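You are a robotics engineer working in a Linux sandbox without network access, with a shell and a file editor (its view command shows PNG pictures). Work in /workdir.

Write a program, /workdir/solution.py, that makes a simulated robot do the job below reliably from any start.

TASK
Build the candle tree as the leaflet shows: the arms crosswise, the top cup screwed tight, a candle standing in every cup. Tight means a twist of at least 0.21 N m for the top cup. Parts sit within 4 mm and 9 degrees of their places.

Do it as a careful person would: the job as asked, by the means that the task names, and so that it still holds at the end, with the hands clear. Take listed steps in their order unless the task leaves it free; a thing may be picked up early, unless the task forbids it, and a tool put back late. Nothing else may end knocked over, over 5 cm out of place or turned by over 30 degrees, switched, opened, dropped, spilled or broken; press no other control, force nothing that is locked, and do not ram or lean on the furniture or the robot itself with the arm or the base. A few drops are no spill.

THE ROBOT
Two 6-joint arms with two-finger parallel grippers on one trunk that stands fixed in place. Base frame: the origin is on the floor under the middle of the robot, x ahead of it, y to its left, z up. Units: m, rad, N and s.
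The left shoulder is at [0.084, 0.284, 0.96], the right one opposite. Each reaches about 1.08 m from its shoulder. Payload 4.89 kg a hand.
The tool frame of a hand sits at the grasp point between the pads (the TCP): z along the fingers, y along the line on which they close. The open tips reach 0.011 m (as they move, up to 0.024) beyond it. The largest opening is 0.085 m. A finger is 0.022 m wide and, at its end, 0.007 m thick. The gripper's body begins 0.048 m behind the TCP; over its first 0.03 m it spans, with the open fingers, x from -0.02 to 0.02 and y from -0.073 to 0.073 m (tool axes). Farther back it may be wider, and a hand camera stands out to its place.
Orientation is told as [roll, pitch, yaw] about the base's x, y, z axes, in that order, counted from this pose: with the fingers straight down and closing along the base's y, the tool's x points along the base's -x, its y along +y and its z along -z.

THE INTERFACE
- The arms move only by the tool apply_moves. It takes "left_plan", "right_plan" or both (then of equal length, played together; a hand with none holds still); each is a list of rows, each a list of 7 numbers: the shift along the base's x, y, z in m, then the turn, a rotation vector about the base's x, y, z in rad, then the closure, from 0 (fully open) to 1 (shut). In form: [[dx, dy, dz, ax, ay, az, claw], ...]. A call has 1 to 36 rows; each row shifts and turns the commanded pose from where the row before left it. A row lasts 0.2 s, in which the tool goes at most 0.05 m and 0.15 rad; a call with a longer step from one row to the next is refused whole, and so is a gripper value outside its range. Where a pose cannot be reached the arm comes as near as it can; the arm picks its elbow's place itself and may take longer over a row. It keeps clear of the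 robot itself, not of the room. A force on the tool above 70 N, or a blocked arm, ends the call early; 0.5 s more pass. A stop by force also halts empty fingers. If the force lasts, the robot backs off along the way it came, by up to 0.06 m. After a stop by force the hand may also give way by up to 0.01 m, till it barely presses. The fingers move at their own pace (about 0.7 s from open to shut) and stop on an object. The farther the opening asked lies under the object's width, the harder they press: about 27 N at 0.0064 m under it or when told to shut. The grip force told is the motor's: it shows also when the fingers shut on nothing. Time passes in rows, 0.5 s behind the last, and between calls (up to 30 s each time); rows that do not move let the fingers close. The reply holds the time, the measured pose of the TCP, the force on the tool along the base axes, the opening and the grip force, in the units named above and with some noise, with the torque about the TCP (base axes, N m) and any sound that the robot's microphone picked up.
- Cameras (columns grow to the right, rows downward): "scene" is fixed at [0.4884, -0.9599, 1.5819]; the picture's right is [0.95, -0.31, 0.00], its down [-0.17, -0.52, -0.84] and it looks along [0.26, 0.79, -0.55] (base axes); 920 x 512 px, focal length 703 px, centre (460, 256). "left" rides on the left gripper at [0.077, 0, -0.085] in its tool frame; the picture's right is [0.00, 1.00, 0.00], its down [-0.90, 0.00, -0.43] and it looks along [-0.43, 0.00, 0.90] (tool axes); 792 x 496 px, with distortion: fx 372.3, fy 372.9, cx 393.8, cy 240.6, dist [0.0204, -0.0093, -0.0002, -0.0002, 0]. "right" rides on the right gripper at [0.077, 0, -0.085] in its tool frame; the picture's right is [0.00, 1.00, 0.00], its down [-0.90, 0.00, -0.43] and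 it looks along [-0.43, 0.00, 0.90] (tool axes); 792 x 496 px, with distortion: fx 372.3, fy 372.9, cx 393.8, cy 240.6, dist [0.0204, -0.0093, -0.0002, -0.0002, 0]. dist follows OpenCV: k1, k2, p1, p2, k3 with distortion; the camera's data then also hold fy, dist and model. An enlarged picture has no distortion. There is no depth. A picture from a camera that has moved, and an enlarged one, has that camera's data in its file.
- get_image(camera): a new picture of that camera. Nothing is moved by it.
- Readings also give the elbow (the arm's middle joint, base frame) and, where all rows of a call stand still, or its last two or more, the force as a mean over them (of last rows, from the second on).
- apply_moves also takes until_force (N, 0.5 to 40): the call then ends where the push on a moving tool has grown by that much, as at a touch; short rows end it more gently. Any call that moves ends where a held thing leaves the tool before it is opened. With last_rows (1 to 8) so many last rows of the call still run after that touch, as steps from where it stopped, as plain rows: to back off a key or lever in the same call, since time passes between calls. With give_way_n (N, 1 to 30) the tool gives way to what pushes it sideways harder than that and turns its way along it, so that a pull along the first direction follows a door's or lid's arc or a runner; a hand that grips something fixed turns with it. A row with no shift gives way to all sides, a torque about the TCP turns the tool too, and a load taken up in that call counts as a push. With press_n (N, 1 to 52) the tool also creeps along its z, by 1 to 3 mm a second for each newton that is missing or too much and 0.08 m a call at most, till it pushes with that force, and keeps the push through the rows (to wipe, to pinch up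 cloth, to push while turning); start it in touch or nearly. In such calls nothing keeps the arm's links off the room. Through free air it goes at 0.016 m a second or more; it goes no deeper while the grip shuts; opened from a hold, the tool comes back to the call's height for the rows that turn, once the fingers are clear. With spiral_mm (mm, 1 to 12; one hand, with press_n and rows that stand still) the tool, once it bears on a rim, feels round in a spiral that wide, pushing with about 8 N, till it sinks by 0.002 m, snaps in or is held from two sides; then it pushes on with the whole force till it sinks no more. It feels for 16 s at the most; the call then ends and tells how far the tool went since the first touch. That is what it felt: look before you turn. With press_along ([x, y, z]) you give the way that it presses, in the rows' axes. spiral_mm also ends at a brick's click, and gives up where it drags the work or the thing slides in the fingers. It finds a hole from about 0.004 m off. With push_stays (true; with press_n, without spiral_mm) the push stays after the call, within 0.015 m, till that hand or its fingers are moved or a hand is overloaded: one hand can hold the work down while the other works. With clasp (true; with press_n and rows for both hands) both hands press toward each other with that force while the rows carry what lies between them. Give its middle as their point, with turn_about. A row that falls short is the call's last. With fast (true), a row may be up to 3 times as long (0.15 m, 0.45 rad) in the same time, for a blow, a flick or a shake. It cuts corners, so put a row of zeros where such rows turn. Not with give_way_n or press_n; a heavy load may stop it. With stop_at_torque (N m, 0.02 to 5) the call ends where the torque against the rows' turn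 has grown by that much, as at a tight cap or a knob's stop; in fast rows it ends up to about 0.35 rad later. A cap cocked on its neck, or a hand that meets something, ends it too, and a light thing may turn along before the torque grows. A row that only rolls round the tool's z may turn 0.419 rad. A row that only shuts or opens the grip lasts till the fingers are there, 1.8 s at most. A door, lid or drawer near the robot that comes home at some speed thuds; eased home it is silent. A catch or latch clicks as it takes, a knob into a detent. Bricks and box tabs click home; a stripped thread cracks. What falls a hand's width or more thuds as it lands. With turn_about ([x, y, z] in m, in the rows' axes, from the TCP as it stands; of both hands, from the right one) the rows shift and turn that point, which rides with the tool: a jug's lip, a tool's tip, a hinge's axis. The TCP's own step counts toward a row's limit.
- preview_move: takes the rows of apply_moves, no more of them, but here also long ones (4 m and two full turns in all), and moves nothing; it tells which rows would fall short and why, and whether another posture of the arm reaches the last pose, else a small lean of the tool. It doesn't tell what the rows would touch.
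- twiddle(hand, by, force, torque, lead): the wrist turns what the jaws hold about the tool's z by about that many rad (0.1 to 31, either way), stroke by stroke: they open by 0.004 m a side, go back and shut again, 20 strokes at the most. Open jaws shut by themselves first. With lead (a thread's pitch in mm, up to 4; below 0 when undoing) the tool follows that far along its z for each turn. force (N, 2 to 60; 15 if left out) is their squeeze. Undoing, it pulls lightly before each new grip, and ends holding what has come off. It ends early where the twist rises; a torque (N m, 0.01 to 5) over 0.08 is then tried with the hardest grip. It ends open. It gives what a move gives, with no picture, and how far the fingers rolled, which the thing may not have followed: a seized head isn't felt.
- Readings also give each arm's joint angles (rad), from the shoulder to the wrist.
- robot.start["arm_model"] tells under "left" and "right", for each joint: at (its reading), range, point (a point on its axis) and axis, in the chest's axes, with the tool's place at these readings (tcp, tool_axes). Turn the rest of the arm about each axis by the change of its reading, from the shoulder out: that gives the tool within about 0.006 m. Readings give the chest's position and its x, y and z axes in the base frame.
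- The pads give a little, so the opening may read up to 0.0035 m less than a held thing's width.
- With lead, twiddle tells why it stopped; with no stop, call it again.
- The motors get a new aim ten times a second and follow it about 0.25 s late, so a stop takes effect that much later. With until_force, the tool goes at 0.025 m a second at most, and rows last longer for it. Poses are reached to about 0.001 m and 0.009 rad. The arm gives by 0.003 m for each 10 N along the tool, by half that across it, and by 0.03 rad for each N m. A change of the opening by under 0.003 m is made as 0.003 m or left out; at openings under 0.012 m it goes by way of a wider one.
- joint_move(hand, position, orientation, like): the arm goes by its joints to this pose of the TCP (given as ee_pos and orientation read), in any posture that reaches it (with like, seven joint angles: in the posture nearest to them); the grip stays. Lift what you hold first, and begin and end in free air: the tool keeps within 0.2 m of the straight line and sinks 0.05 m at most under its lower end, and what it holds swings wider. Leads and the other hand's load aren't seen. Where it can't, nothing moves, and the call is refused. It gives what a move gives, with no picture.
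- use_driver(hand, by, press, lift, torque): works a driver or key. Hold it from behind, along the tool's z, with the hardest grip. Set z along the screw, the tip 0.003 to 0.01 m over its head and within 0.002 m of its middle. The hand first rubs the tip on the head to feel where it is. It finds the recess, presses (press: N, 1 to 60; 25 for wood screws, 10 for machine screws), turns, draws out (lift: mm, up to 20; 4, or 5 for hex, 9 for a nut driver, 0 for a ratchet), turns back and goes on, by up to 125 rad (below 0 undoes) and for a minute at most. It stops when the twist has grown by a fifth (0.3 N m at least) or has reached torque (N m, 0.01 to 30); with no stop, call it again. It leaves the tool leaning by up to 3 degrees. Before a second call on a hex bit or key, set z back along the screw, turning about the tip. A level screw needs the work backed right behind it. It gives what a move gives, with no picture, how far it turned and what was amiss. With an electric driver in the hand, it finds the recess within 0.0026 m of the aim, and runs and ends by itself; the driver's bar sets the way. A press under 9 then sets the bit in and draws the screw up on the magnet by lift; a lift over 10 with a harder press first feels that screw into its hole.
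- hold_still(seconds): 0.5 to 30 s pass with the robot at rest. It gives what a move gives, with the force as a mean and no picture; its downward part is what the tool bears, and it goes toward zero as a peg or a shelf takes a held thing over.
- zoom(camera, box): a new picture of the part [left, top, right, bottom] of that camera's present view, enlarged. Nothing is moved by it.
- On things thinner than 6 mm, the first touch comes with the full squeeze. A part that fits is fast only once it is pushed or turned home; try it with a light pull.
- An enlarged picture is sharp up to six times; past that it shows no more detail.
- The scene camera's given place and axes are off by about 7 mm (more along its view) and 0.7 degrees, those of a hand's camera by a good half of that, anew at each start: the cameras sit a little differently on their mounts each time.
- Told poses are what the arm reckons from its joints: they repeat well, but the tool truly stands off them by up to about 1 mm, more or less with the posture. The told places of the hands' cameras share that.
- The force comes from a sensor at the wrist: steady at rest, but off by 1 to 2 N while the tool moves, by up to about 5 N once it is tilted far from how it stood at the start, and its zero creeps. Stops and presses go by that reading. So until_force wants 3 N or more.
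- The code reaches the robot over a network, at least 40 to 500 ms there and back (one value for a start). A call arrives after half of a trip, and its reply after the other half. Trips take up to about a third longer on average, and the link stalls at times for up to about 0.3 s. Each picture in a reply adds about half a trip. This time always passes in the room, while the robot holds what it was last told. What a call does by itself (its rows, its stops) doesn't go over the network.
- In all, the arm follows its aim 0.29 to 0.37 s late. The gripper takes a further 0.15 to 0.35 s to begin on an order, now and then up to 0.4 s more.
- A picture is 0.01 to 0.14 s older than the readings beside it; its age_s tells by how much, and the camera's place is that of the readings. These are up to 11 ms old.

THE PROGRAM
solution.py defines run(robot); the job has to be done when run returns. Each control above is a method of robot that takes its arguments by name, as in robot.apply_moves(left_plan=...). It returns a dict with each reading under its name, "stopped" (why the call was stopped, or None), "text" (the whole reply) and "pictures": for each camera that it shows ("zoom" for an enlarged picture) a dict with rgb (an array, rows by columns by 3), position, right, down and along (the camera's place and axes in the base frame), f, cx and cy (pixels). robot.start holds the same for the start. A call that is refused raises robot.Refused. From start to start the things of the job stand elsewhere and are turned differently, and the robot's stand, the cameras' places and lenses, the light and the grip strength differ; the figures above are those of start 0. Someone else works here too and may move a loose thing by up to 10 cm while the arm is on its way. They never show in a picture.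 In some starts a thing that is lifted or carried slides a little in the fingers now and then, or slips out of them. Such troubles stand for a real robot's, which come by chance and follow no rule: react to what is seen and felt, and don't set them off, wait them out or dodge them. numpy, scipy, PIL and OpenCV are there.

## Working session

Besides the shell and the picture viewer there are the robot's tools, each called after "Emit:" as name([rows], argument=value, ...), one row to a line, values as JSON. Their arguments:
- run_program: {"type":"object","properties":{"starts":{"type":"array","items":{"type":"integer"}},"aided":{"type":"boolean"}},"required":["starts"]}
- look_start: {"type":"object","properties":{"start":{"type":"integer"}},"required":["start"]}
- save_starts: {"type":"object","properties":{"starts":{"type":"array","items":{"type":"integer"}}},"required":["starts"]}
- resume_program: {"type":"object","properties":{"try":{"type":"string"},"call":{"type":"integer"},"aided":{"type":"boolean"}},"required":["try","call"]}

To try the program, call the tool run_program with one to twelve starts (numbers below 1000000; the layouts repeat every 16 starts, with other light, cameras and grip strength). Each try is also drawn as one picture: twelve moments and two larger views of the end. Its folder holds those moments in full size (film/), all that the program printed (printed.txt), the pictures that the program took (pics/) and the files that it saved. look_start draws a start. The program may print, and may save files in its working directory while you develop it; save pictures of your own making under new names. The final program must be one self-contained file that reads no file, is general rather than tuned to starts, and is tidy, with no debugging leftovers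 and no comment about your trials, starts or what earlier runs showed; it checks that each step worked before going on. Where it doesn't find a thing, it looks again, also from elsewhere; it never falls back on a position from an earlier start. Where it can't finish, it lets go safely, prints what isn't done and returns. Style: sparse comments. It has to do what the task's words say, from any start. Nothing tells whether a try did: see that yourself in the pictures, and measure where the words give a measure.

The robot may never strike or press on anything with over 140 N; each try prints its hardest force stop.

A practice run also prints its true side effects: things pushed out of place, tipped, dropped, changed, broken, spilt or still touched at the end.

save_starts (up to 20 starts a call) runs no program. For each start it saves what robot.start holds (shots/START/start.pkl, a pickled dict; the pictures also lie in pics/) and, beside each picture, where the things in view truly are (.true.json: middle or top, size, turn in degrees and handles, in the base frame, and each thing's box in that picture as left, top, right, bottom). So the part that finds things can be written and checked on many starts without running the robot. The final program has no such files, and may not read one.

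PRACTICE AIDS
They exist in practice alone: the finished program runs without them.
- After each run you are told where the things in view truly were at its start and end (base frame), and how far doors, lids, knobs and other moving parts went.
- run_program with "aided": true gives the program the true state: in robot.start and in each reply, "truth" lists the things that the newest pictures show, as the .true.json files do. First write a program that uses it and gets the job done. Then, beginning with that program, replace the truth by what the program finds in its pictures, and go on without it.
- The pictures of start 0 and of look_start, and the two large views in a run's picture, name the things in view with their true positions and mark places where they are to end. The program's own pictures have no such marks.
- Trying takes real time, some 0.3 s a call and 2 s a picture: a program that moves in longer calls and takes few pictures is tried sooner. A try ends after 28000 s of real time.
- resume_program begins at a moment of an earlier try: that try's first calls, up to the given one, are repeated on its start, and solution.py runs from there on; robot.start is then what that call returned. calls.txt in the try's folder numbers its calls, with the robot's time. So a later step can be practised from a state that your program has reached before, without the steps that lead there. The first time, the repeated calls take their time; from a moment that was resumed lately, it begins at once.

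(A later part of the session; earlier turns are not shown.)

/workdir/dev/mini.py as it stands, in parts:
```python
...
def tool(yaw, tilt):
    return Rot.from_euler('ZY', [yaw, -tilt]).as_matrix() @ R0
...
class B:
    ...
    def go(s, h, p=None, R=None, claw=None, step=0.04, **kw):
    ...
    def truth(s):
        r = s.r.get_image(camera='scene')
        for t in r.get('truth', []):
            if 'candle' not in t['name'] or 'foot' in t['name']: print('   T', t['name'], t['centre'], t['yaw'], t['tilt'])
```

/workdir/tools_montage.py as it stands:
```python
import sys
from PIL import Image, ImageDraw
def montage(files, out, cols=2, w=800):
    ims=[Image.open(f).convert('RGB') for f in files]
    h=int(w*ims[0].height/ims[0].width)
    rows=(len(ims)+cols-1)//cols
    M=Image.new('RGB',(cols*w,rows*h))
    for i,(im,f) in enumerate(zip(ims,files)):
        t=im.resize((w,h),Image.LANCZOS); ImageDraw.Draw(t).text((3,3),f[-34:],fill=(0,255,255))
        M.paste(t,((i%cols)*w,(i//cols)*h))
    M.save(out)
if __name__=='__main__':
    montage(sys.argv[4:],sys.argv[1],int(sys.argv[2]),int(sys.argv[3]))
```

Emit:
run_program(starts=[4], aided=true)

```text
start 4: the program ran to its end; ended at 148 s after 106 calls; force stops 0; side effects: tree cup is still touched; picture: runs/005_start4/film.png
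truly, at the start (base frame, m): candle tree foot middle [0.784, 0.156, 0.822], turned 13.0 degrees; birch bead middle [0.899, 0.194, 0.754], turned -142.0 degrees; long arm middle [0.646, 0.244, 0.753], turned 99.0 degrees; birch bead middle [0.927, 0.122, 0.754], turned -115.0 degrees; medium arm middle [0.798, 0.389, 0.753], turned -74.0 degrees; birch bead middle [1.002, 0.487, 0.754], turned 2.0 degrees; short arm middle [0.942, 0.356, 0.753], turned 13.0 degrees; beeswax candle middle [0.802, -0.136, 0.788], turned -90.0 degrees; beeswax candle middle [0.802, -0.192, 0.788], turned -90.0 degrees; beeswax candle middle [0.802, -0.248, 0.788], turned -90.0 degrees; beeswax candle middle [0.802, -0.304, 0.788], turned -90.0 degrees; beeswax candle middle [0.858, -0.164, 0.788], turned -90.0 degrees; beeswax candle middle [0.858, -0.22, 0.788], turned -90.0 degrees; beeswax candle middle [0.858, -0.276, 0.788], turned -90.0 degrees; top cup middle [0.667, -0.185, 0.757], turned -42.0 degrees
truly, at the end (base frame, m): candle tree foot middle [0.802, 0.133, 0.822], turned 34.0 degrees; birch bead middle [0.897, 0.196, 0.754], turned -140.0 degrees; long arm middle [0.802, 0.133, 0.813], turned 41.0 degrees; birch bead middle [0.686, 0.419, 0.756], turned -40.0 degrees; medium arm middle [0.671, 0.151, 0.79], turned -50.0 degrees; birch bead middle [0.802, 0.133, 0.786], turned 11.0 degrees; short arm middle [0.968, 0.297, 0.753], turned 14.0 degrees; beeswax candle middle [0.802, -0.136, 0.788], turned -90.0 degrees; beeswax candle middle [0.802, -0.192, 0.788], turned -90.0 degrees; beeswax candle middle [0.802, -0.248, 0.788], turned -90.0 degrees; beeswax candle middle [0.802, -0.304, 0.788], turned -90.0 degrees; beeswax candle middle [0.858, -0.164, 0.788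], turned -90.0 degrees; beeswax candle middle [0.858, -0.22, 0.788], turned -90.0 degrees; beeswax candle middle [0.858, -0.276, 0.788], turned -90.0 degrees; top cup middle [0.759, 0.121, 0.949], turned -42.0 degrees; leaflet middle [1.093, -0.034, 0.873], turned -83.0 degrees
, 0.02] gap 0.0504 0.0 t 121.7 []
go left [0.942 0.356 0.765] err [0.6 0.  0.7] [ 0.002 -0.002 -0.002] None F [0.5, 0.5, 0.5] [-0.05, 0.06, 0.02] gap 0.0 20.8 t 123.5 []
go left [0.942 0.356 0.965] err [ 0.4 -0.3  0.2] [ 0.003 -0.003 -0.002] None F [-0.1, 0.1, -0.2] [-0.02, -0.01, -0.01] gap 0.0 21.0 t 125.4 []
go left [0.784 0.156 0.98 ] err [ 0.2 -0.1 -0.1] [ 0.003 -0.003 -0.002] None F [0.5, 0.0, 0.0] [0.0, 0.09, 0.01] gap 0.0 21.0 t 127.8 []
go left [0.784 0.156 0.944] err [ 0.3 -0.4 -0.2] [ 0.    -0.002 -0.002] None F [-0.1, 0.3, 0.3] [-0.04, -0.01, 0.0] gap 0.0 20.7 t 128.9 []
go left [0.784 0.156 0.901] err [ 0.2 -0.4 -0.1] [ 0.    -0.002 -0.002] None F [0.0, 0.6, 0.6] [-0.06, 0.01, 0.03] gap 0.0 21.0 t 131.8 []
go left [0.784 0.156 0.901] err [-0.1  1.2 -0.9] [ 0.005  0.001 -0.002] None F [-1.6, 3.7, -0.6] [0.04, 0.03, 0.03] gap 0.0496 0.0 t 133.9 []
go left [0.784 0.156 0.98 ] err [ 0.2 -0.3 -1.1] [ 0.    -0.002 -0.002] None F [-0.3, -0.1, -0.1] [0.04, -0.02, 0.01] gap 0.0496 0.0 t 135.1 []
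   T candle tree foot [0.802, 0.133, 0.822] 34.0 0
   T birch bead [0.897, 0.196, 0.754] -140.0 0
   T long arm [0.802, 0.133, 0.813] 41.0 0
   T birch bead [0.686, 0.419, 0.756] -40.0 122
   T medium arm [0.671, 0.151, 0.79] -50.0 22
   T birch bead [0.802, 0.133, 0.786] 11.0 0
   T short arm [0.968, 0.297, 0.753] 14.0 0
   T top cup [0.667, -0.185, 0.757] -42.0 0
   T leaflet [1.093, -0.034, 0.873] -83.0 0
go left [0.55 0.45 1.1 ] err [-0.2 -0.7 -0.4] [ 0.001 -0.003 -0.002] None F [0.5, 0.2, -0.1] [-0.01, 0.09, 0.01] gap 0.0496 0.0 t 138.0 []
go right [ 0.667 -0.185  0.9  ] err [ 0.3  1.  -0.9] [-0.002  0.002  0.   ] None F [-0.1, 0.0, 0.1] [-0.01, -0.05, -0.01] gap 0.0592 0.1 t 141.0 []
go right [ 0.667 -0.185  0.768] err [ 0.8  1.3 -0.5] [0. 0. 0.] None F [-0.2, -0.3, -0.6] [0.05, -0.05, 0.02] gap 0.0592 0.2 t 142.6 []
go right [ 0.667 -0.185  0.768] err [ 0.9  1.  -1. ] [0. 0. 0.] None F [-0.2, -0.5, -0.3] [0.06, -0.03, 0.01] gap 0.0316 28.7 t 144.1 []
go right [ 0.667 -0.185  0.96 ] err [ 0.4  1.1 -0.9] [0. 0. 0.] None F [-0.5, -0.5, -2.1] [0.04, -0.08, -0.01] gap 0.0316 28.9 t 145.9 []
go right [0.76 0.12 0.96] err [ 0.2  0.6 -0.9] [0. 0. 0.] None F [-0.1, -0.2, -1.3] [0.04, -0.05, 0.02] gap 0.0316 29.3 t 148.3 []
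right hand would fall short: row 1 (row 1: joint 3 at its end (1 is at the shoulder); short by 0.035 m and 0.0 rad; no clear posture reaches the last pose from here; it does with the tool turned by [0.367, -0.367, 0.0] rad about the base axes)
```

```bash
cd /workdir; head -45 runs/005_start4/printed.txt | cut -c1-330; P=runs/005_start4/pics; python3 tools_montage.py pics/a.png 2 700 $(ls $P/*zoom.png | head -4) $(ls $P/*left.png | sed -n 2,5p)
```

```text
go right [ 0.3 -0.3  1.1] err [ 0.2  0.3 -0.6] [-0.    -0.003 -0.002] None F [0.4, 0.8, -0.7] [-0.13, 0.04, -0.03] gap 0.0852 0.1 t 2.2 []
go left [0.9938 0.487  0.98  ] err [-0.5  0.6  0.2] [-0.002  0.005  0.001] None F [0.4, 2.0, -0.6] [-0.22, -0.01, -0.15] gap 0.0552 0.1 t 5.0 []
go left [0.9938 0.487  0.7953] err [-0.3  0.1 -0.1] [-0.002  0.003  0.001] None F [0.4, 1.2, -0.2] [-0.12, 0.02, -0.07] gap 0.0552 0.2 t 6.8 []
go left [0.9938 0.487  0.7653] err [-0.3  0.3  0.7] [-0.002  0.003  0.001] None F [0.2, 1.3, -0.2] [-0.12, 0.01, -0.1] gap 0.0552 0.1 t 8.3 []
go left [0.9938 0.487  0.7653] err [-0.5  0.6  1.2] [0.002 0.    0.001] None F [0.4, 1.6, 2.7] [-0.13, 0.01, -0.11] gap 0.0312 29.0 t 10.4 []
go left [0.9938 0.487  0.9653] err [-0.5  0.4 -0.1] [-0.     0.003  0.002] None F [0.4, 1.4, -0.9] [-0.14, -0.03, -0.1] gap 0.0312 28.4 t 12.2 []
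go left [0.7758 0.156  0.98  ] err [-0.9  0.7  0.5] [-0.002  0.001  0.002] None F [0.6, 1.7, -0.5] [-0.19, 0.04, -0.13] gap 0.0312 28.6 t 15.1 []
go left [0.7758 0.156  0.9363] err [-0.6  0.3  0.4] [-0.002  0.001  0.001] None F [0.1, 1.8, 0.0] [-0.18, 0.01, -0.13] gap 0.0312 28.8 t 16.5 []
go left [0.7758 0.156  0.7933] err [-0.7  0.1  5.3] [-0.002  0.     0.002] stopped in row 15 (left hand): the force on the tool changed by as much as was asked; the commanded pose now lies on the row's line, as far along as the tool got F [0.7, 1.9, 0.7] [-0.18, 0.03, -0.12] gap 0.0312 28.8 t 23.6 ["stopped in row 15 (left hand)
go left [0.7751 0.1561 0.7986] err [0. 0. 0.] [-0.001  0.002  0.   ] None F [0.6, 1.7, 0.3] [-0.17, 0.07, -0.11] gap 0.0552 0.1 t 25.2 []
go left [0.7758 0.156  0.98  ] err [-0.4  0.1 -0.6] [-0.001  0.002  0.   ] None F [0.5, 1.7, -0.9] [-0.17, -0.02, -0.13] gap 0.0552 0.1 t 27.0 []
go left [0.6394 0.2855 0.98  ] err [ 0.1 -0.1 -0.2] [-0.001 -0.004  0.001] None F [0.9, 0.3, 0.0] [-0.02, 0.12, 0.0] gap 0.05 0.1 t 30.6 []
go left [0.6394 0.2855 0.795 ] err [ 0.6 -0.1  0. ] [ 0.    -0.002  0.   ] None F [0.0, 0.4, -0.1] [-0.04, -0.01, 0.01] gap 0.05 0.1 t 32.4 []
go left [0.6394 0.2855 0.765 ] err [ 0.2 -0.3  0.1] [-0.002 -0.002  0.   ] None F [0.6, 0.4, 0.6] [-0.03, 0.07, 0.01] gap 0.05 0.2 t 34.0 []
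go left [0.6394 0.2855 0.765 ] err [ 0.1 -0.3  0. ] [-0.001 -0.004  0.   ] None F [0.5, 0.5, 0.8] [-0.03, 0.09, 0.01] gap 0.022 28.4 t 35.5 []
go left [0.6394 0.2855 0.965 ] err [ 0.3 -0.2 -0.2] [ 0.    -0.002  0.   ] None F [0.3, 0.3, -0.8] [0.0, 0.04, -0.01] gap 0.022 28.5 t 37.5 []
go left [0.8249 0.1654 0.98  ] err [ 0.2 -0.7 -1.2] [-0.002 -0.006 -0.002] None F [0.4, -0.1, -0.4] [0.01, 0.02, 0.0] gap 0.022 28.8 t 40.8 []
go left [0.8249 0.1654 0.944 ] err [ 0.8 -0.5 -0.9] [-0.     0.002 -0.004] None F [0.0, 0.5, 0.0] [-0.06, -0.04, 0.02] gap 0.022 29.2 t 42.0 []
go left [0.8249 0.1654 0.821 ] err [ 0.2 -0.6 22.6] [-0.     0.002 -0.002] stopped in row 12 (left hand): the force on the tool changed by as much as was asked; the commanded pose now lies on the row's line, as far along as the tool got F [-0.4, -0.3, -1.0] [0.01, 0.05, 0.0] gap 0.022 28.4 t 47.5 ["stopped in row 12 (left hand):
go left [0.8251 0.1648 0.8436] err [ 0.4  0.8 -0.1] [ 0.    -0.002  0.   ] None F [0.5, -0.2, 0.2] [0.03, 0.07, 0.01] gap 0.05 0.0 t 49.4 []
go left [0.8249 0.1654 0.98  ] err [0.9 0.9 0. ] [ 0.    -0.002  0.   ] None F [0.0, 0.4, 0.0] [-0.06, 0.0, 0.0] gap 0.05 0.1 t 50.9 []
go left [0.8932 0.1998 0.98  ] err [-0.1 -0.2  0.2] [-0.001 -0.001  0.002] None F [0.0, 1.7, -0.7] [-0.27, -0.01, -0.04] gap 0.0552 0.0 t 53.7 []
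go left [0.8932 0.1998 0.7953] err [ 1.1 -1.4 11.4] [-0.021 -0.003  0.001] None F [-2.2, 0.3, 21.1] [-0.51, 0.25, 0.01] gap 0.0592 4.1 t 55.5 []
go left [0.8932 0.1998 0.7653] err [ 0.1 -2.4 26.3] [-0.044  0.033 -0.002] None F [-0.1, -9.1, 47.3] [-1.45, 1.92, 0.24] gap 0.0692 17.2 t 57.8 []
go left [0.8932 0.1998 0.7653] err [ 1.1 -1.7 24.9] [-0.048  0.034  0.003] None F [-0.9, -4.8, 47.4] [-1.32, 2.13, 0.09] gap 0.0732 15.7 t 63.5 []
go left [0.8932 0.1998 0.9653] err [ 0.3  0.4 -0.2] [-0.004 -0.004 -0.002] None F [0.2, 1.3, -1.0] [-0.26, 0.0, -0.02] gap 0.0 23.5 t 65.3 []
go left [0.7758 0.156  0.98  ] err [ 0.5  0.2 -0.3] [-0.002 -0.008 -0.004] None F [0.4, 1.9, -0.9] [-0.19, -0.02, -0.15] gap 0.0 24.1 t 67.6 []
go left [0.7758 0.156  0.9363] err [ 0.4 -0.2 -0.2] [-0.002 -0.005 -0.003] None F [0.5, 1.7, -0.3] [-0.19, 0.02, -0.12] gap 0.0 23.6 t 69.0 []
go left [0.7758 0.156  0.8333] err [0.4 0.2 1. ] [-0.002 -0.005 -0.003] stopped in row 11 (left hand): the force on the tool changed by as much as was asked; the commanded pose now lies on the row's line, as far along as the tool got F [0.1, 1.2, -0.2] [-0.1, -0.01, -0.1] gap 0.0 23.0 t 74.7 ["stopped in row 11 (left hand): the 
go left [0.7762 0.1562 0.8343] err [ 0.  -0.2  0.5] [ 0.002 -0.     0.003] None F [0.0, 2.8, 2.1] [-0.23, 0.04, -0.14] gap 0.0556 0.1 t 76.6 []
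go left [0.7758 0.156  0.98  ] err [-0.8 -0.4 -0.5] [0.003 0.001 0.002] None F [0.5, 2.0, -0.9] [-0.21, -0.03, -0.16] gap 0.0552 0.0 t 78.2 []
go left [0.798 0.389 0.98 ] err [-0.4 -0.5  0.2] [ 0.002 -0.003  0.002] None F [0.0, -0.1, 0.4] [0.01, 0.0, 0.0] gap 0.0504 0.1 t 81.2 []
go left [0.798 0.389 0.795] err [-0.2 -0.2 -0.1] [ 0.005 -0.003  0.004] None F [0.0, 0.5, 0.4] [-0.07, 0.0, 0.01] gap 0.0504 0.2 t 83.0 []
go left [0.798 0.389 0.765] err [-0.1 -0.3  0. ] [ 0.005 -0.004  0.004] None F [-0.1, 0.3, 0.1] [-0.03, -0.02, 0.02] gap 0.0504 0.1 t 84.5 []
go left [0.798 0.389 0.765] err [-0.1 -0.3 -0.1] [ 0.005 -0.003  0.004] None F [-0.4, -0.1, 0.5] [-0.07, -0.07, -0.01] gap 0.028 28.5 t 86.1 []
go left [0.798 0.389 0.965] err [-0.3 -0.1 -0.3] [ 0.005 -0.003  0.004] None F [0.3, 0.5, -0.7] [-0.06, 0.05, 0.0] gap 0.028 28.6 t 88.1 []
go left [0.784 0.156 0.98 ] err [-0.1  0.1 -0.2] [0.002 0.    0.007] None F [0.3, 0.5, -0.7] [-0.07, 0.06, 0.01] gap 0.028 28.4 t 90.2 []
go left [0.784 0.156 0.944] err [ 0.1  0.  -0. ] [0.    0.    0.007] None F [0.4, -0.1, 0.1] [0.03, 0.04, 0.0] gap 0.028 28.9 t 91.4 []
go left [0.784 0.156 0.861] err [ 0.3 -0.1 67.1] [0.    0.    0.007] stopped in row 3 (left hand): the force on the tool changed by as much as was asked; the commanded pose now lies on the row's line, as far along as the tool got F [0.2, 0.2, -0.3] [-0.02, 0.04, 0.01] gap 0.028 28.5 t 93.5 ["stopped in row 3 (left hand): the for
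go left [0.7843 0.1559 0.9281] err [0.  0.  0.4] [0. 0. 0.] None F [0.0, 0.1, 0.4] [-0.03, 0.01, 0.0] gap 0.05 0.0 t 95.4 []
go left [0.784 0.156 0.98 ] err [-0.4  0.2  0.7] [0. 0. 0.] None F [-0.1, -0.1, 0.2] [0.0, 0.0, 0.0] gap 0.05 0.1 t 96.5 []
   T candle tree foot [0.802, 0.133, 0.822] 34.0 0
   T birch bead [0.897, 0.196, 0.754] -140.0 0
   T long arm [0.802, 0.133, 0.814] 40.0 1
   T birch bead [0.927, 0.122, 0.754] -115.0 0
```

View /workdir/pics/a.png

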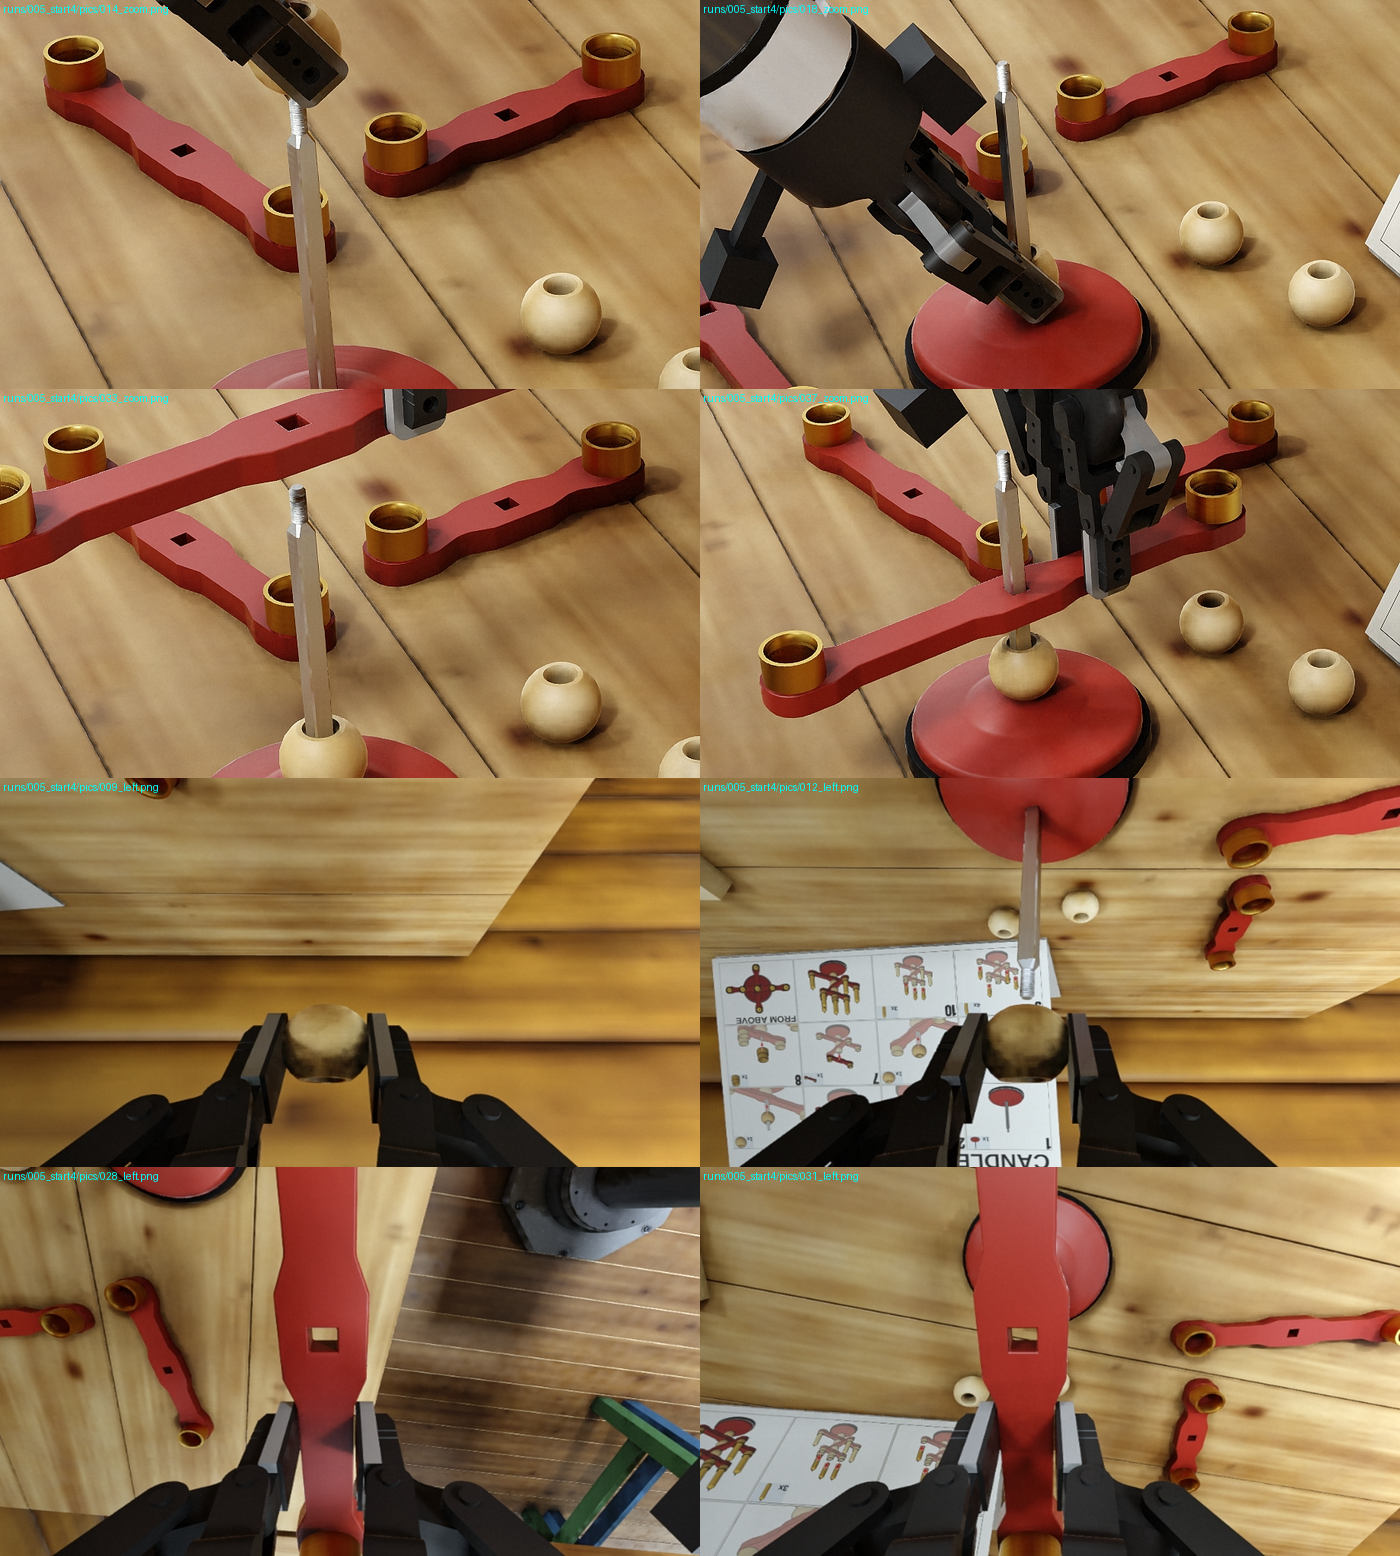

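```bash
cd /workdir; cat dev/mini.py > solution.py; cat >> solution.py <<'EOF'
def run(robot):
    b = B(robot); Z = np.array([0, 0, 1.])
    b.go('right', [0.3, -0.3, 1.1])
    b.go('left', [0.784, 0.156, 1.0], tool(0.227, 0), 0.5)
    b.go('left', [0.784, 0.156, 0.868], tool(0.227, 0), 0.5)
    b.go('left', None, None, 1)
    b.go('left', [0.784, 0.156, 0.878], None, step=0.005)
    b.go('left', [0.76, 0.03, 0.878], tool(-0.8, 0), step=0.01)
    b.go('left', [0.76, 0.03, 0.868], None, step=0.002)
    b.go('left', [0.76, 0.03, 0.866], None, step=0.002)
    for k in range(4):
        b.go('left', None, tool(-0.8 + 0.1 * (k + 1), 0))
    b.go('left', None, None, 0.5)
    b.go('left', [0.76, 0.03, 1.0])
    b.truth()
    print(robot.get_image(camera='scene')['truth'])
EOF
```

```text
(no output)
```

Emit:
run_program(starts=[4], aided=true)

```text
start 4: the program ran to its end; ended at 27 s after 16 calls; force stops 0; side effects: none; picture: runs/006_start4/film.png
truly, at the start (base frame, m): candle tree foot middle [0.784, 0.156, 0.822], turned 13.0 degrees; birch bead middle [0.899, 0.194, 0.754], turned -142.0 degrees; long arm middle [0.646, 0.244, 0.753], turned 99.0 degrees; birch bead middle [0.927, 0.122, 0.754], turned -115.0 degrees; medium arm middle [0.798, 0.389, 0.753], turned -74.0 degrees; birch bead middle [1.002, 0.487, 0.754], turned 2.0 degrees; short arm middle [0.942, 0.356, 0.753], turned 13.0 degrees; beeswax candle middle [0.802, -0.136, 0.788], turned -90.0 degrees; beeswax candle middle [0.802, -0.192, 0.788], turned -90.0 degrees; beeswax candle middle [0.802, -0.248, 0.788], turned -90.0 degrees; beeswax candle middle [0.802, -0.304, 0.788], turned -90.0 degrees; beeswax candle middle [0.858, -0.164, 0.788], turned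 -90.0 degrees; beeswax candle middle [0.858, -0.22, 0.788], turned -90.0 degrees; beeswax candle middle [0.858, -0.276, 0.788], turned -90.0 degrees; top cup middle [0.667, -0.185, 0.757], turned -42.0 degrees
truly, at the end (base frame, m): candle tree foot middle [0.76, 0.031, 0.822], turned -24.0 degrees; birch bead middle [0.899, 0.194, 0.754], turned -142.0 degrees; long arm middle [0.646, 0.244, 0.753], turned 99.0 degrees; birch bead middle [0.927, 0.122, 0.754], turned -115.0 degrees; medium arm middle [0.798, 0.389, 0.753], turned -74.0 degrees; birch bead middle [1.002, 0.487, 0.754], turned 2.0 degrees; short arm middle [0.942, 0.356, 0.753], turned 13.0 degrees; beeswax candle middle [0.802, -0.136, 0.788], turned -90.0 degrees; beeswax candle middle [0.802, -0.192, 0.788], turned -90.0 degrees; beeswax candle middle [0.802, -0.248, 0.788], turned -90.0 degrees; beeswax candle middle [0.802, -0.304, 0.788], turned -90.0 degrees; beeswax candle middle [0.858, -0.164, 0.788], turned -90.0 degrees; beeswax candle middle [0.858, -0.22, 0.788], turned -90.0 degrees; beeswax candle middle [0.858, -0.276, 0.788], turned -90.0 degrees; top cup middle [0.667, -0.185, 0.757], turned -42.0 degrees; leaflet middle [1.093, -0.034, 0.873], turned -83.0 degrees
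ium arm [0.798, 0.389, 0.753] -74.0 0
   T birch bead [1.002, 0.487, 0.754] 2.0 0
   T short arm [0.942, 0.356, 0.753] 13.0 0
   T top cup [0.667, -0.185, 0.757] -42.0 0
   T leaflet [1.093, -0.034, 0.873] -83.0 0
[{'name': 'candle tree foot', 'centre': [0.76, 0.031, 0.822], 'size': [0.12, 0.12, 0.165], 'yaw': -24.0, 'tilt': 0, 'foot_top_z': [0.74, 0.905]}, {'name': 'birch bead', 'centre': [0.899, 0.194, 0.754], 'size': [0.033, 0.031, 0.028], 'yaw': -142.0, 'tilt': 0, 'foot_top_z': [0.74, 0.768]}, {'name': 'long arm', 'centre': [0.646, 0.244, 0.753], 'size': [0.258, 0.028, 0.027], 'yaw': 99.0, 'tilt': 0, 'foot_top_z': [0.74, 0.767]}, {'name': 'birch bead', 'centre': [0.927, 0.122, 0.754], 'size': [0.033, 0.031, 0.028], 'yaw': -115.0, 'tilt': 0, 'foot_top_z': [0.74, 0.768]}, {'name': 'medium arm', 'centre': [0.798, 0.389, 0.753], 'size': [0.204, 0.028, 0.027], 'yaw': -74.0, 'tilt': 0, 'foot_top_z': [0.74, 0.767]}, {'name': 'birch bead', 'centre': [1.002, 0.487, 0.754], 'size': [0.033, 0.031, 0.028], 'yaw': 2.0, 'tilt': 0, 'foot_top_z': [0.74, 0.768]}, {'name': 'short arm', 'centre': [0.942, 0.356, 0.753], 'size': [0.148, 0.028, 0.027], 'yaw': 13.0, 'tilt': 0, 'foot_top_z': [0.74, 0.767]}, {'name': 'beeswax candle', 'centre': [0.802, -0.136, 0.788], 'size': [0.02, 0.02, 0.084], 'yaw': -90.0, 'tilt': 0, 'foot_top_z': [0.746, 0.83]}, {'name': 'beeswax candle', 'centre': [0.802, -0.192, 0.788], 'size': [0.02, 0.02, 0.084], 'yaw': -90.0, 'tilt': 0, 'foot_top_z': [0.746, 0.83]}, {'name': 'beeswax candle', 'centre': [0.802, -0.248, 0.788], 'size': [0.02, 0.02, 0.084], 'yaw': -90.0, 'tilt': 0, 'foot_top_z': [0.746, 0.83]}, {'name': 'beeswax candle', 'centre': [0.802, -0.304, 0.788], 'size': [0.02, 0.02, 0.084], 'yaw': -90.0, 'tilt': 0, 'foot_top_z': [0.746, 0.83]}, {'name': 'beeswax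 candle', 'centre': [0.858, -0.164, 0.788], 'size': [0.02, 0.02, 0.084], 'yaw': -90.0, 'tilt': 0, 'foot_top_z': [0.746, 0.83]}, {'name': 'beeswax candle', 'centre': [0.858, -0.22, 0.788], 'size': [0.02, 0.02, 0.084], 'yaw': -90.0, 'tilt': 0, 'foot_top_z': [0.746, 0.83]}, {'name': 'beeswax candle', 'centre': [0.858, -0.276, 0.788], 'size': [0.02, 0.02, 0.084], 'yaw': -90.0, 'tilt': 0, 'foot_top_z': [0.746, 0.83]}, {'name': 'top cup', 'centre': [0.667, -0.185, 0.757], 'size': [0.032, 0.032, 0.035], 'yaw': -42.0, 'tilt': 0, 'foot_top_z': [0.74, 0.775]}, {'name': 'leaflet', 'centre': [1.093, -0.034, 0.873], 'size': [0.42, 0.193, 0.265], 'yaw': -83.0, 'tilt': 0, 'foot_top_z': [0.74, 1.005]}]
```

```bash
cd /workdir; cat > dev/p1_geometry.py <<'EOF'
"""Builds the candle tree: bead, long arm, bead, medium arm, bead, short arm, top cup, seven candles."""
import itertools

import cv2
import numpy as np
from scipy.spatial.transform import Rotation

X, Y, Z = np.eye(3)
DEG = np.pi / 180

# Sizes of the parts. Each part's origin is the middle of its underside, an arm runs along its x.
DOME, SQUARE_TOP, ROD_TOP = 0.032, 0.147, 0.165
BEAD_HEIGHT, BEAD_RADIUS = 0.028, 0.0165
ARM_THICK, CUP_RIM = 0.012, 0.027
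SPAN = {'long arm': 0.115, 'medium arm': 0.088, 'short arm': 0.060}
TOP_CUP_HEIGHT, TOP_CUP_FLOOR = 0.035, 0.020
CANDLE_HEIGHT, RACK_FLOOR, RACK_TOP = 0.084, 0.006, 0.022
STACK = ['bead', 'long arm', 'bead', 'medium arm', 'bead', 'short arm']


class Trouble(Exception):
    """A step did not work; it may be tried again after a new look."""


def unit(v):
    return v / np.linalg.norm(v, axis=-1, keepdims=True)


def frame(p=(0, 0, 0), turn=(0, 0, 0)):
    """Poses as 4 x 4 matrices, from places and rotation vectors (one or many)."""
    p, turn = np.broadcast_arrays(np.asarray(p, float), np.asarray(turn, float))
    T = np.zeros(p.shape[:-1] + (4, 4))
    T[..., :3, :3] = Rotation.from_rotvec(turn.reshape(-1, 3).copy()).as_matrix().reshape(p.shape[:-1] + (3, 3))
    T[..., :3, 3] = p
    T[..., 3, 3] = 1
    return T


def spin(angle):
    return frame(turn=np.multiply.outer(angle, Z))


def raised(T, height):
    return frame(np.multiply.outer(height, Z)) @ T


def apply(T, points):
    return points @ np.swapaxes(T[..., :3, :3], -1, -2) + T[..., None, :3, 3]


def turn_between(A, B):
    return Rotation.from_matrix(B[:3, :3] @ A[:3, :3].T).as_rotvec()


def heading(T):
    return np.arctan2(T[1, 0], T[0, 0])


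def lean(T):
    return np.arccos(np.clip(T[2, 2], -1, 1))


def flat_distance(A, B):
    return np.linalg.norm(A[..., :2, 3] - B[..., :2, 3], axis=-1)


def pointing(p, yaw=0.0, tilt=0.0):
    """Tool pose with the fingers leaning from straight down toward yaw."""
    return frame(p) @ spin(yaw) @ frame(turn=np.multiply.outer(np.pi - np.asarray(tilt), Y))


def block(x, low, high, half_x=0.0, half_y=0.0, radius=0.0):
    return frame([x, 0, (low + high) / 2]), np.array([half_x, half_y, (high - low) / 2, radius])


def arm_blocks(span):
    return [block(0, 0, ARM_THICK, span, 0.011), block(0, 0, ARM_THICK, 0.011, 0, 0.014),
            block(span, 0, CUP_RIM, radius=0.014), block(-span, 0, CUP_RIM, radius=0.014)]


BLOCKS = {
    'foot': [block(0, 0, 0.02, radius=0.06), block(0, 0, 0.026, radius=0.03), block(0, 0, ROD_TOP, radius=0.005)],
    'bead': [block(0, 0.005, 0.023, radius=BEAD_RADIUS), block(0, 0, BEAD_HEIGHT, radius=0.011)],
    'top cup': [block(0, 0, TOP_CUP_HEIGHT, radius=0.016)],
    'candle': [block(0, 0, 0.078, radius=0.01), block(0, 0, 0.092, radius=0.003)],
    'rack': [block(0, 0, RACK_TOP, 0.112, 0.056)],
    'leaflet': [(frame(turn=-27 * DEG * X) @ frame([0, 0.05, 0.15]), np.array([0.213, 0.053, 0.153, 0]))],
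    **{kind: arm_blocks(span) for kind, span in SPAN.items()},
}


class Thing:
    def __init__(self, kind, T):
        self.kind, self.T = kind, T
        self.seat = None  # pose on the foot, once the part is fitted

    @property
    def middle(self):
        return (self.T @ BLOCKS[self.kind][0][0])[:3, 3]

    def solids(self):
        return [(self.T @ T, size) for T, size in BLOCKS[self.kind]]


def solids_of(things):
    return [solid for thing in things for solid in thing.solids()]


def distance_to(solids, points, limit=0.1):
    """Signed distance from points to the nearest solid, up to the limit."""
    flat = points.reshape(-1, 3)
    best = np.full(len(flat), limit)
    for T, size in solids:
        q = np.abs(flat @ T[:3, :3] - T[:3, 3] @ T[:3, :3]) - size[:3]
        near = np.flatnonzero(np.maximum(np.maximum(q[:, 0], q[:, 1]) - size[3], q[:, 2]) < best)
        x, y, z = q[near].T
        side = np.hypot(np.maximum(x, 0), np.maximum(y, 0)) + np.minimum(np.maximum(x, y), 0) - size[3]
        d = np.hypot(np.maximum(side, 0), np.maximum(z, 0)) + np.minimum(np.maximum(side, z), 0)
        best[near] = np.minimum(best[near], d)
    return best.reshape(points.shape[:-1])


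def part_balls(kind):
    """Balls (x, y, z, radius) that cover a part."""
    if kind in SPAN:
        span = SPAN[kind]
        return np.array([[x, 0, 0.01, 0.014] for x in np.linspace(-span, span, 15)]
                        + [[x, 0, 0.014, 0.018] for x in (-span, span)])
    if kind == 'foot':
        return np.array([[r * np.cos(a), r * np.sin(a), 0.011, 0.011] for r in (0.025, 0.05) for a in np.arange(16) * np.pi / 8])
    if kind == 'candle':
        return np.array([[0, 0, z, 0.012] for z in np.linspace(0.008, 0.078, 7)])
    return np.array([[0, 0, 0.014, 0.017] if kind == 'bead' else [0, 0, 0.0175, 0.022]])
EOF
cat > dev/p2_hand.py <<'EOF'


UPPER_ARM, FOREARM, WRIST_SIDE, WRIST_LINK, HAND_LENGTH = 0.425, 0.392, 0.134, 0.1, 0.242
FULL_GAP, MAX_ROLL = 0.085, 2.88


def tip_reach(gap):
    return np.sqrt(0.0567 ** 2 - (gap / 2 - 0.0054) ** 2) - 0.0327


def finger_balls(gap):
    y, tip = gap / 2, tip_reach(gap)
    one = [[x, y + 0.0035, tip - z, 0.004] for x in (-0.0075, 0, 0.0075) for z in (0.0038, 0.012, 0.022, 0.033)]
    one += [[x, y + 0.008, tip - z, 0.0065] for x in (-0.003, 0.003) for z in (0.013, 0.024)]
    one += [[x, y + out, tip - 0.046, 0.011] for x in (-0.009, 0.009) for out in (0.009, 0.02)]
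    knuckle, joint = np.array([0, y + 0.022, tip - 0.046]), np.array([0, 0.055 + y / 5, -0.066 - y / 2])
    one += [[*(knuckle + share * (joint - knuckle)), 0.015] for share in (0.35, 0.7, 1)]
    return np.array(one + [[x, -y, z, r] for x, y, z, r in one])


BODY_BALLS = np.array(
    [[x, y, -0.056, 0.008] for x in (-0.012, 0, 0.012) for y in (-0.014, 0, 0.014)]
    + [[0, y, z, 0.021] for y in (-0.022, 0, 0.022) for z in (-0.072, -0.088)]
    + [[0.031 * np.cos(a), 0.031 * np.sin(a), -0.104, 0.01] for a in np.arange(12) * np.pi / 6]
    + [[0, 0, z, 0.046] for z in (-0.13, -0.155, -0.18)] + [[0, 0, z, 0.055] for z in (-0.21, -0.24, -0.27)]
    + [[x, y, z, 0.008] for y in (-0.008, 0.008) for x, z in ((0.091, -0.1), (0.075, -0.108), (0.071, -0.094), (0.087, -0.086))]
    + [[0.081, 0, -0.097, 0.016], [0.055, 0, -0.114, 0.012]]
    + [[-0.047, y, z, 0.008] for y in (-0.009, 0, 0.009) for z in (-0.085, -0.097, -0.109)] + [[-0.037, 0, -0.088, 0.011]])


class Hand:
    def __init__(self, robot, name):
        self.robot, self.name = robot, name
        self.side = 1 if name == 'left' else -1
        self.state = robot.start
        self.shoulder = np.add(robot.start['arm_model'][name]['point'][0], robot.start['chest position'])
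        self.aim = self.pose
        self.claw = 1 - min(self.gap / FULL_GAP, 1)
        self.held = self.grip = None  # the part, and its pose in the tool's frame
        self.mount = np.eye(4)  # correction of the camera's told pose
        self.home = pointing([0.42, 0.42 * self.side, 1.05])

    def read(self, key):
        return np.asarray(self.state[f'{self.name}_{key}'], float)

    @property
    def pose(self):
        return frame(self.read('ee_pos'), Rotation.from_euler('xyz', self.read('orientation')).as_rotvec()) @ pointing([0, 0, 0])

    @property
    def gap(self):
        return float(self.read('finger_gap'))

    def wrist(self, tcp, z):
        """Wrist centre, the arm plane's normal and the direction of the wrist's last link."""
        centre = tcp - HAND_LENGTH * z
        d = centre - self.shoulder
        swing = np.arctan2(d[:, 1], d[:, 0]) + self.side * np.arcsin(np.minimum(WRIST_SIDE / np.hypot(d[:, 0], d[:, 1]), 1))
        normal = np.stack([-np.sin(swing), np.cos(swing), 0 * swing], 1)
        return centre, normal, unit(np.cross(z, normal))

    def posture(self, T):
        """For tool poses: the spare reach, the wrist's roll and balls that cover the arm."""
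        z = T[:, :3, 2]
        centre, normal, link = self.wrist(T[:, :3, 3], z)
        roll = np.arctan2((np.cross(link, T[:, :3, 0]) * z).sum(1), -(link * T[:, :3, 0]).sum(1))
        inner = centre - WRIST_LINK * link
        end = inner + self.side * WRIST_SIDE * normal
        length = np.linalg.norm(end - self.shoulder, axis=1, keepdims=True)
        along = (end - self.shoulder) / length
        part = (length ** 2 + UPPER_ARM ** 2 - FOREARM ** 2) / (2 * length)
        elbow = self.shoulder + part * along + np.sqrt(np.maximum(UPPER_ARM ** 2 - part ** 2, 0)) * np.cross(along, normal)
        balls = [inner + s * link for s in (-0.025, 0, 0.035, 0.07)]
        balls += [inner + s * self.side * normal for s in (0.04, 0.08, 0.12, 0.16)]
        balls += [end + s * (elbow - end) for s in np.linspace(0.1, 0.8, 7)]
        spare = np.minimum(UPPER_ARM + FOREARM - 0.004 - length[:, 0], length[:, 0] - 0.3)
        spare[(np.abs(roll) > MAX_ROLL) | (np.abs((z * normal).sum(1)) > 0.85)] = -1
        return spare, roll, np.stack(balls, 1)

    def room(self, T, gap, solids, table, load=None):
        """For tool poses: spare reach, and clearance of the fingers (with the load) and of the rest."""
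        spare, _, links = self.posture(T)
        fingers, body = np.full((2, len(T)), -1.0)
        ok = spare > 0
        if ok.any():
            balls = finger_balls(gap) if load is None else np.vstack([finger_balls(gap), load])
            fingers[ok] = (distance_to(solids, apply(T[ok], balls[:, :3])) - balls[:, 3]).min(1)
            points = np.concatenate([apply(T[ok], BODY_BALLS[:, :3]), links[ok]], 1)
            radii = np.r_[BODY_BALLS[:, 3], np.full(links.shape[1], 0.056)]
            body[ok] = (np.minimum(distance_to(solids, points), points[..., 2] - table) - radii).min(1)
        return spare, fingers, body

    def between(self, A, B, step=0.02):
        """Poses on the straight way from A to B, with the wrist rolling inside its range."""
        rolls = self.posture(np.array([A, B]))[1]
        turn = abs(rolls[1] - rolls[0]) + np.linalg.norm(A[:3, 2] - B[:3, 2])
        count = int(max(np.linalg.norm(B[:3, 3] - A[:3, 3]) / step, turn / 0.1)) + 1
        s = np.linspace(0, 1, count + 1)[1:, None]
        T = frame(A[:3, 3] + s * (B[:3, 3] - A[:3, 3]))
        z = unit(A[:3, 2] + s * (B[:3, 2] - A[:3, 2]))
        link = self.wrist(T[:, :3, 3], z)[2]
        roll = rolls[0] + s * (rolls[1] - rolls[0])
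        x = np.sin(roll) * np.cross(z, link) - np.cos(roll) * link
        T[:, :3, :3] = np.stack([x, np.cross(z, x), z], 2)
        return T

    def call(self, control, **options):
        self.state = getattr(self.robot, control)(**options)
        log(self, control, options)
        return self.state['stopped']

    def follow(self, poses, **options):
        """Moves through the poses; returns why it stopped early, if it did."""
        rows = []
        for T in poses:
            shift, turn = T[:3, 3] - self.aim[:3, 3], turn_between(self.aim, T)
            count = int(max(np.linalg.norm(shift) / 0.045, np.linalg.norm(turn) / 0.14)) + 1
            rows += [[*(shift / count).tolist(), *(turn / count).tolist(), float(self.claw)]] * count
            self.aim = T
        for first in range(0, len(rows), 36):
            stopped = self.call('apply_moves', **{f'{self.name}_plan': rows[first:first + 36]}, **options)
            if stopped:
                self.aim = self.pose
                return stopped
        return None

    def slide(self, goal, step=0.02, **options):
        return self.follow(self.between(self.aim, goal, step), **options)

    def open(self, gap):
        self.claw = 1 - gap / FULL_GAP
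        self.follow([self.aim])
EOF
cat > dev/log.py <<'EOF'


def log(hand, control, options):
    s = hand.state
    extra = [l[:260] for l in s['text'].split('\n') if not l.startswith(('time', 'left', 'right', 'chest'))]
    opt = {k: v for k, v in options.items() if not k.endswith('_plan') and k != 'hand'}
    n = len(options.get(hand.name + '_plan', []))
    err = (hand.pose[:3, 3] - hand.aim[:3, 3]) * 1000
    print(f"    t={s['time']} {hand.name} {control[:5]} n={n} {opt} p={hand.read('ee_pos')} e={np.round(err, 1)} F={hand.read('force')} M={hand.read('ft_torque')} gap={hand.gap} {extra or ''}")
EOF
cat > dev/t_phys.py <<'EOF'


def truth(robot):
    out = {}
    for cam in ('scene', 'left', 'right'):
        for t in robot.get_image(camera=cam).get('truth', []):
            out[t['name'], tuple(t['centre'])] = t
    return list(out.values())


def run(robot):
    L, R = Hand(robot, 'left'), Hand(robot, 'right')
    for h in (L, R): h.slide(h.home, 0.04)
    names = {'candle tree foot': 'foot', 'birch bead': 'bead', 'beeswax candle': 'candle'}
    things = []
    for t in truth(robot):
        k = names.get(t['name'], t['name'])
        T = frame([*t['centre'][:2], t['foot_top_z'][0]], t['yaw'] * DEG * Z)
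        if k == 'leaflet': T = T @ frame([0, -0.0965, 0])
        things.append(Thing(k, T))
    foot = [t for t in things if t.kind == 'foot'][0]
    def transfer(h, th, grips, goals, depth, gap, screw=False):
        solids = solids_of([t for t in things if t is not th])
        best = None
        def rate(T, hs):
            P = raised(T[:, None], np.array(hs)[None]).reshape(-1, 4, 4)
            sp, f, b = [a.reshape(len(T), -1).min(1) for a in h.room(P, gap, solids, 0.74)]
            roll = h.posture(T)[1]
            return np.where((sp > 0) & (f > -0.001) & (b > 0), np.minimum(b, 0.02) + np.minimum(sp, 0.02) / 2 - 0.002 * np.abs(roll), -1)
        turns = spin(np.arange(24) * np.pi / 12 if th.kind not in SPAN else np.array([0, np.pi]))
        for G in grips:
            A = th.T @ turns @ G; B = np.concatenate([g @ turns @ G for g in goals])
            a, b = rate(A, [0, 0.03, 0.06]), rate(B, np.linspace(0, depth, 6))
            s = min(a.max(), b.max())
            if best is None or s > best[0] + 0.002: best = s, A[a.argmax()], B[b.argmax()], G
        s, A, B, G = best
        print(th.kind, 'score', s, 'pick', np.round(A[:3, 3], 3), heading(A) / DEG, 'place', np.round(B[:3, 3], 3), heading(B) / DEG)
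        if s < -0.5: raise Trouble('no plan')
        def over(T):
            for z in (1.06, 1.03, 1.0, 0.98, 0.96):
                U = raised(T, z - T[2, 3])
                if h.posture(U[None])[0][0] > 0: break
            return U
        h.claw = 1 - gap / FULL_GAP
        h.follow([*h.between(h.aim, over(h.aim), 0.04), *h.between(over(h.aim), over(A), 0.04), *h.between(over(A), raised(A, 0.06), 0.04)])
        robot.get_image(camera=h.name)
        h.slide(A, 0.015); h.open(0)
        if h.follow([*h.between(h.aim, over(A), 0.03), *h.between(over(A), over(B), 0.03), *h.between(over(B), raised(B, depth), 0.03)]): raise Trouble('lost')
        robot.get_image(camera=h.name)
        h.slide(raised(B, -0.004), 0.005, until_force=4)
        print('   short of seat', (h.pose[2, 3] - B[2, 3]) * 1000)
        robot.get_image(camera=h.name)
        th.T = B @ np.linalg.inv(G)
        if screw: return
        h.open(gap); h.slide(raised(B, depth))
    height = DOME
    for i, kind in enumerate(STACK):
        th = [t for t in things if t.kind == kind and t.seat is None][0]
        th.seat = 1
        if kind == 'bead':
            grips = []
            for tilt in np.array([0, 24, 36, 40]) * DEG:
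                G = pointing([0, 0, 0], 0, tilt); x = 0.004 * np.sin(tilt)
                z = 0.0235 - (0.0125 - (0.011 - x) * np.sin(tilt)) / np.cos(tilt)
                grips.append(frame([0, 0, 0.014]) @ G @ frame([-x, 0, -z]))
        else:
            grips = [pointing([d, 0, 0.025]) for d in ([-0.044] if kind == 'long arm' else [0])]
        goal = foot.T @ frame([0, 0, height], np.pi / 2 * Z * (i == 3))
        transfer(L, th, grips, [goal], ROD_TOP - height + 0.008, 0.05)
        height += BEAD_HEIGHT if kind == 'bead' else ARM_THICK
    L.slide(raised(L.aim, 0.04)); L.slide(L.home, 0.04)
    for t in truth(robot): print('   T', t['name'], t['centre'], t['yaw'], t['tilt'], t['foot_top_z'])
    th = [t for t in things if t.kind == 'top cup'][0]
    transfer(R, th, [pointing([0, 0, 0.027])], [foot.T @ frame([0, 0, height + 0.008])], 0.015, 0.05, True)
    for k in range(4):
        R.call('twiddle', hand='right', by=31, force=15, torque=0.3, lead=1.0)
        print(R.state['text'])
        for t in truth(robot):
            if 'cup' in t['name'] or 'foot' in t['name'] or 'short' in t['name']: print('   T', t)
EOF
cat dev/p1_geometry.py dev/p2_hand.py dev/log.py dev/t_phys.py > solution.py
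```

```text
(no output)
```

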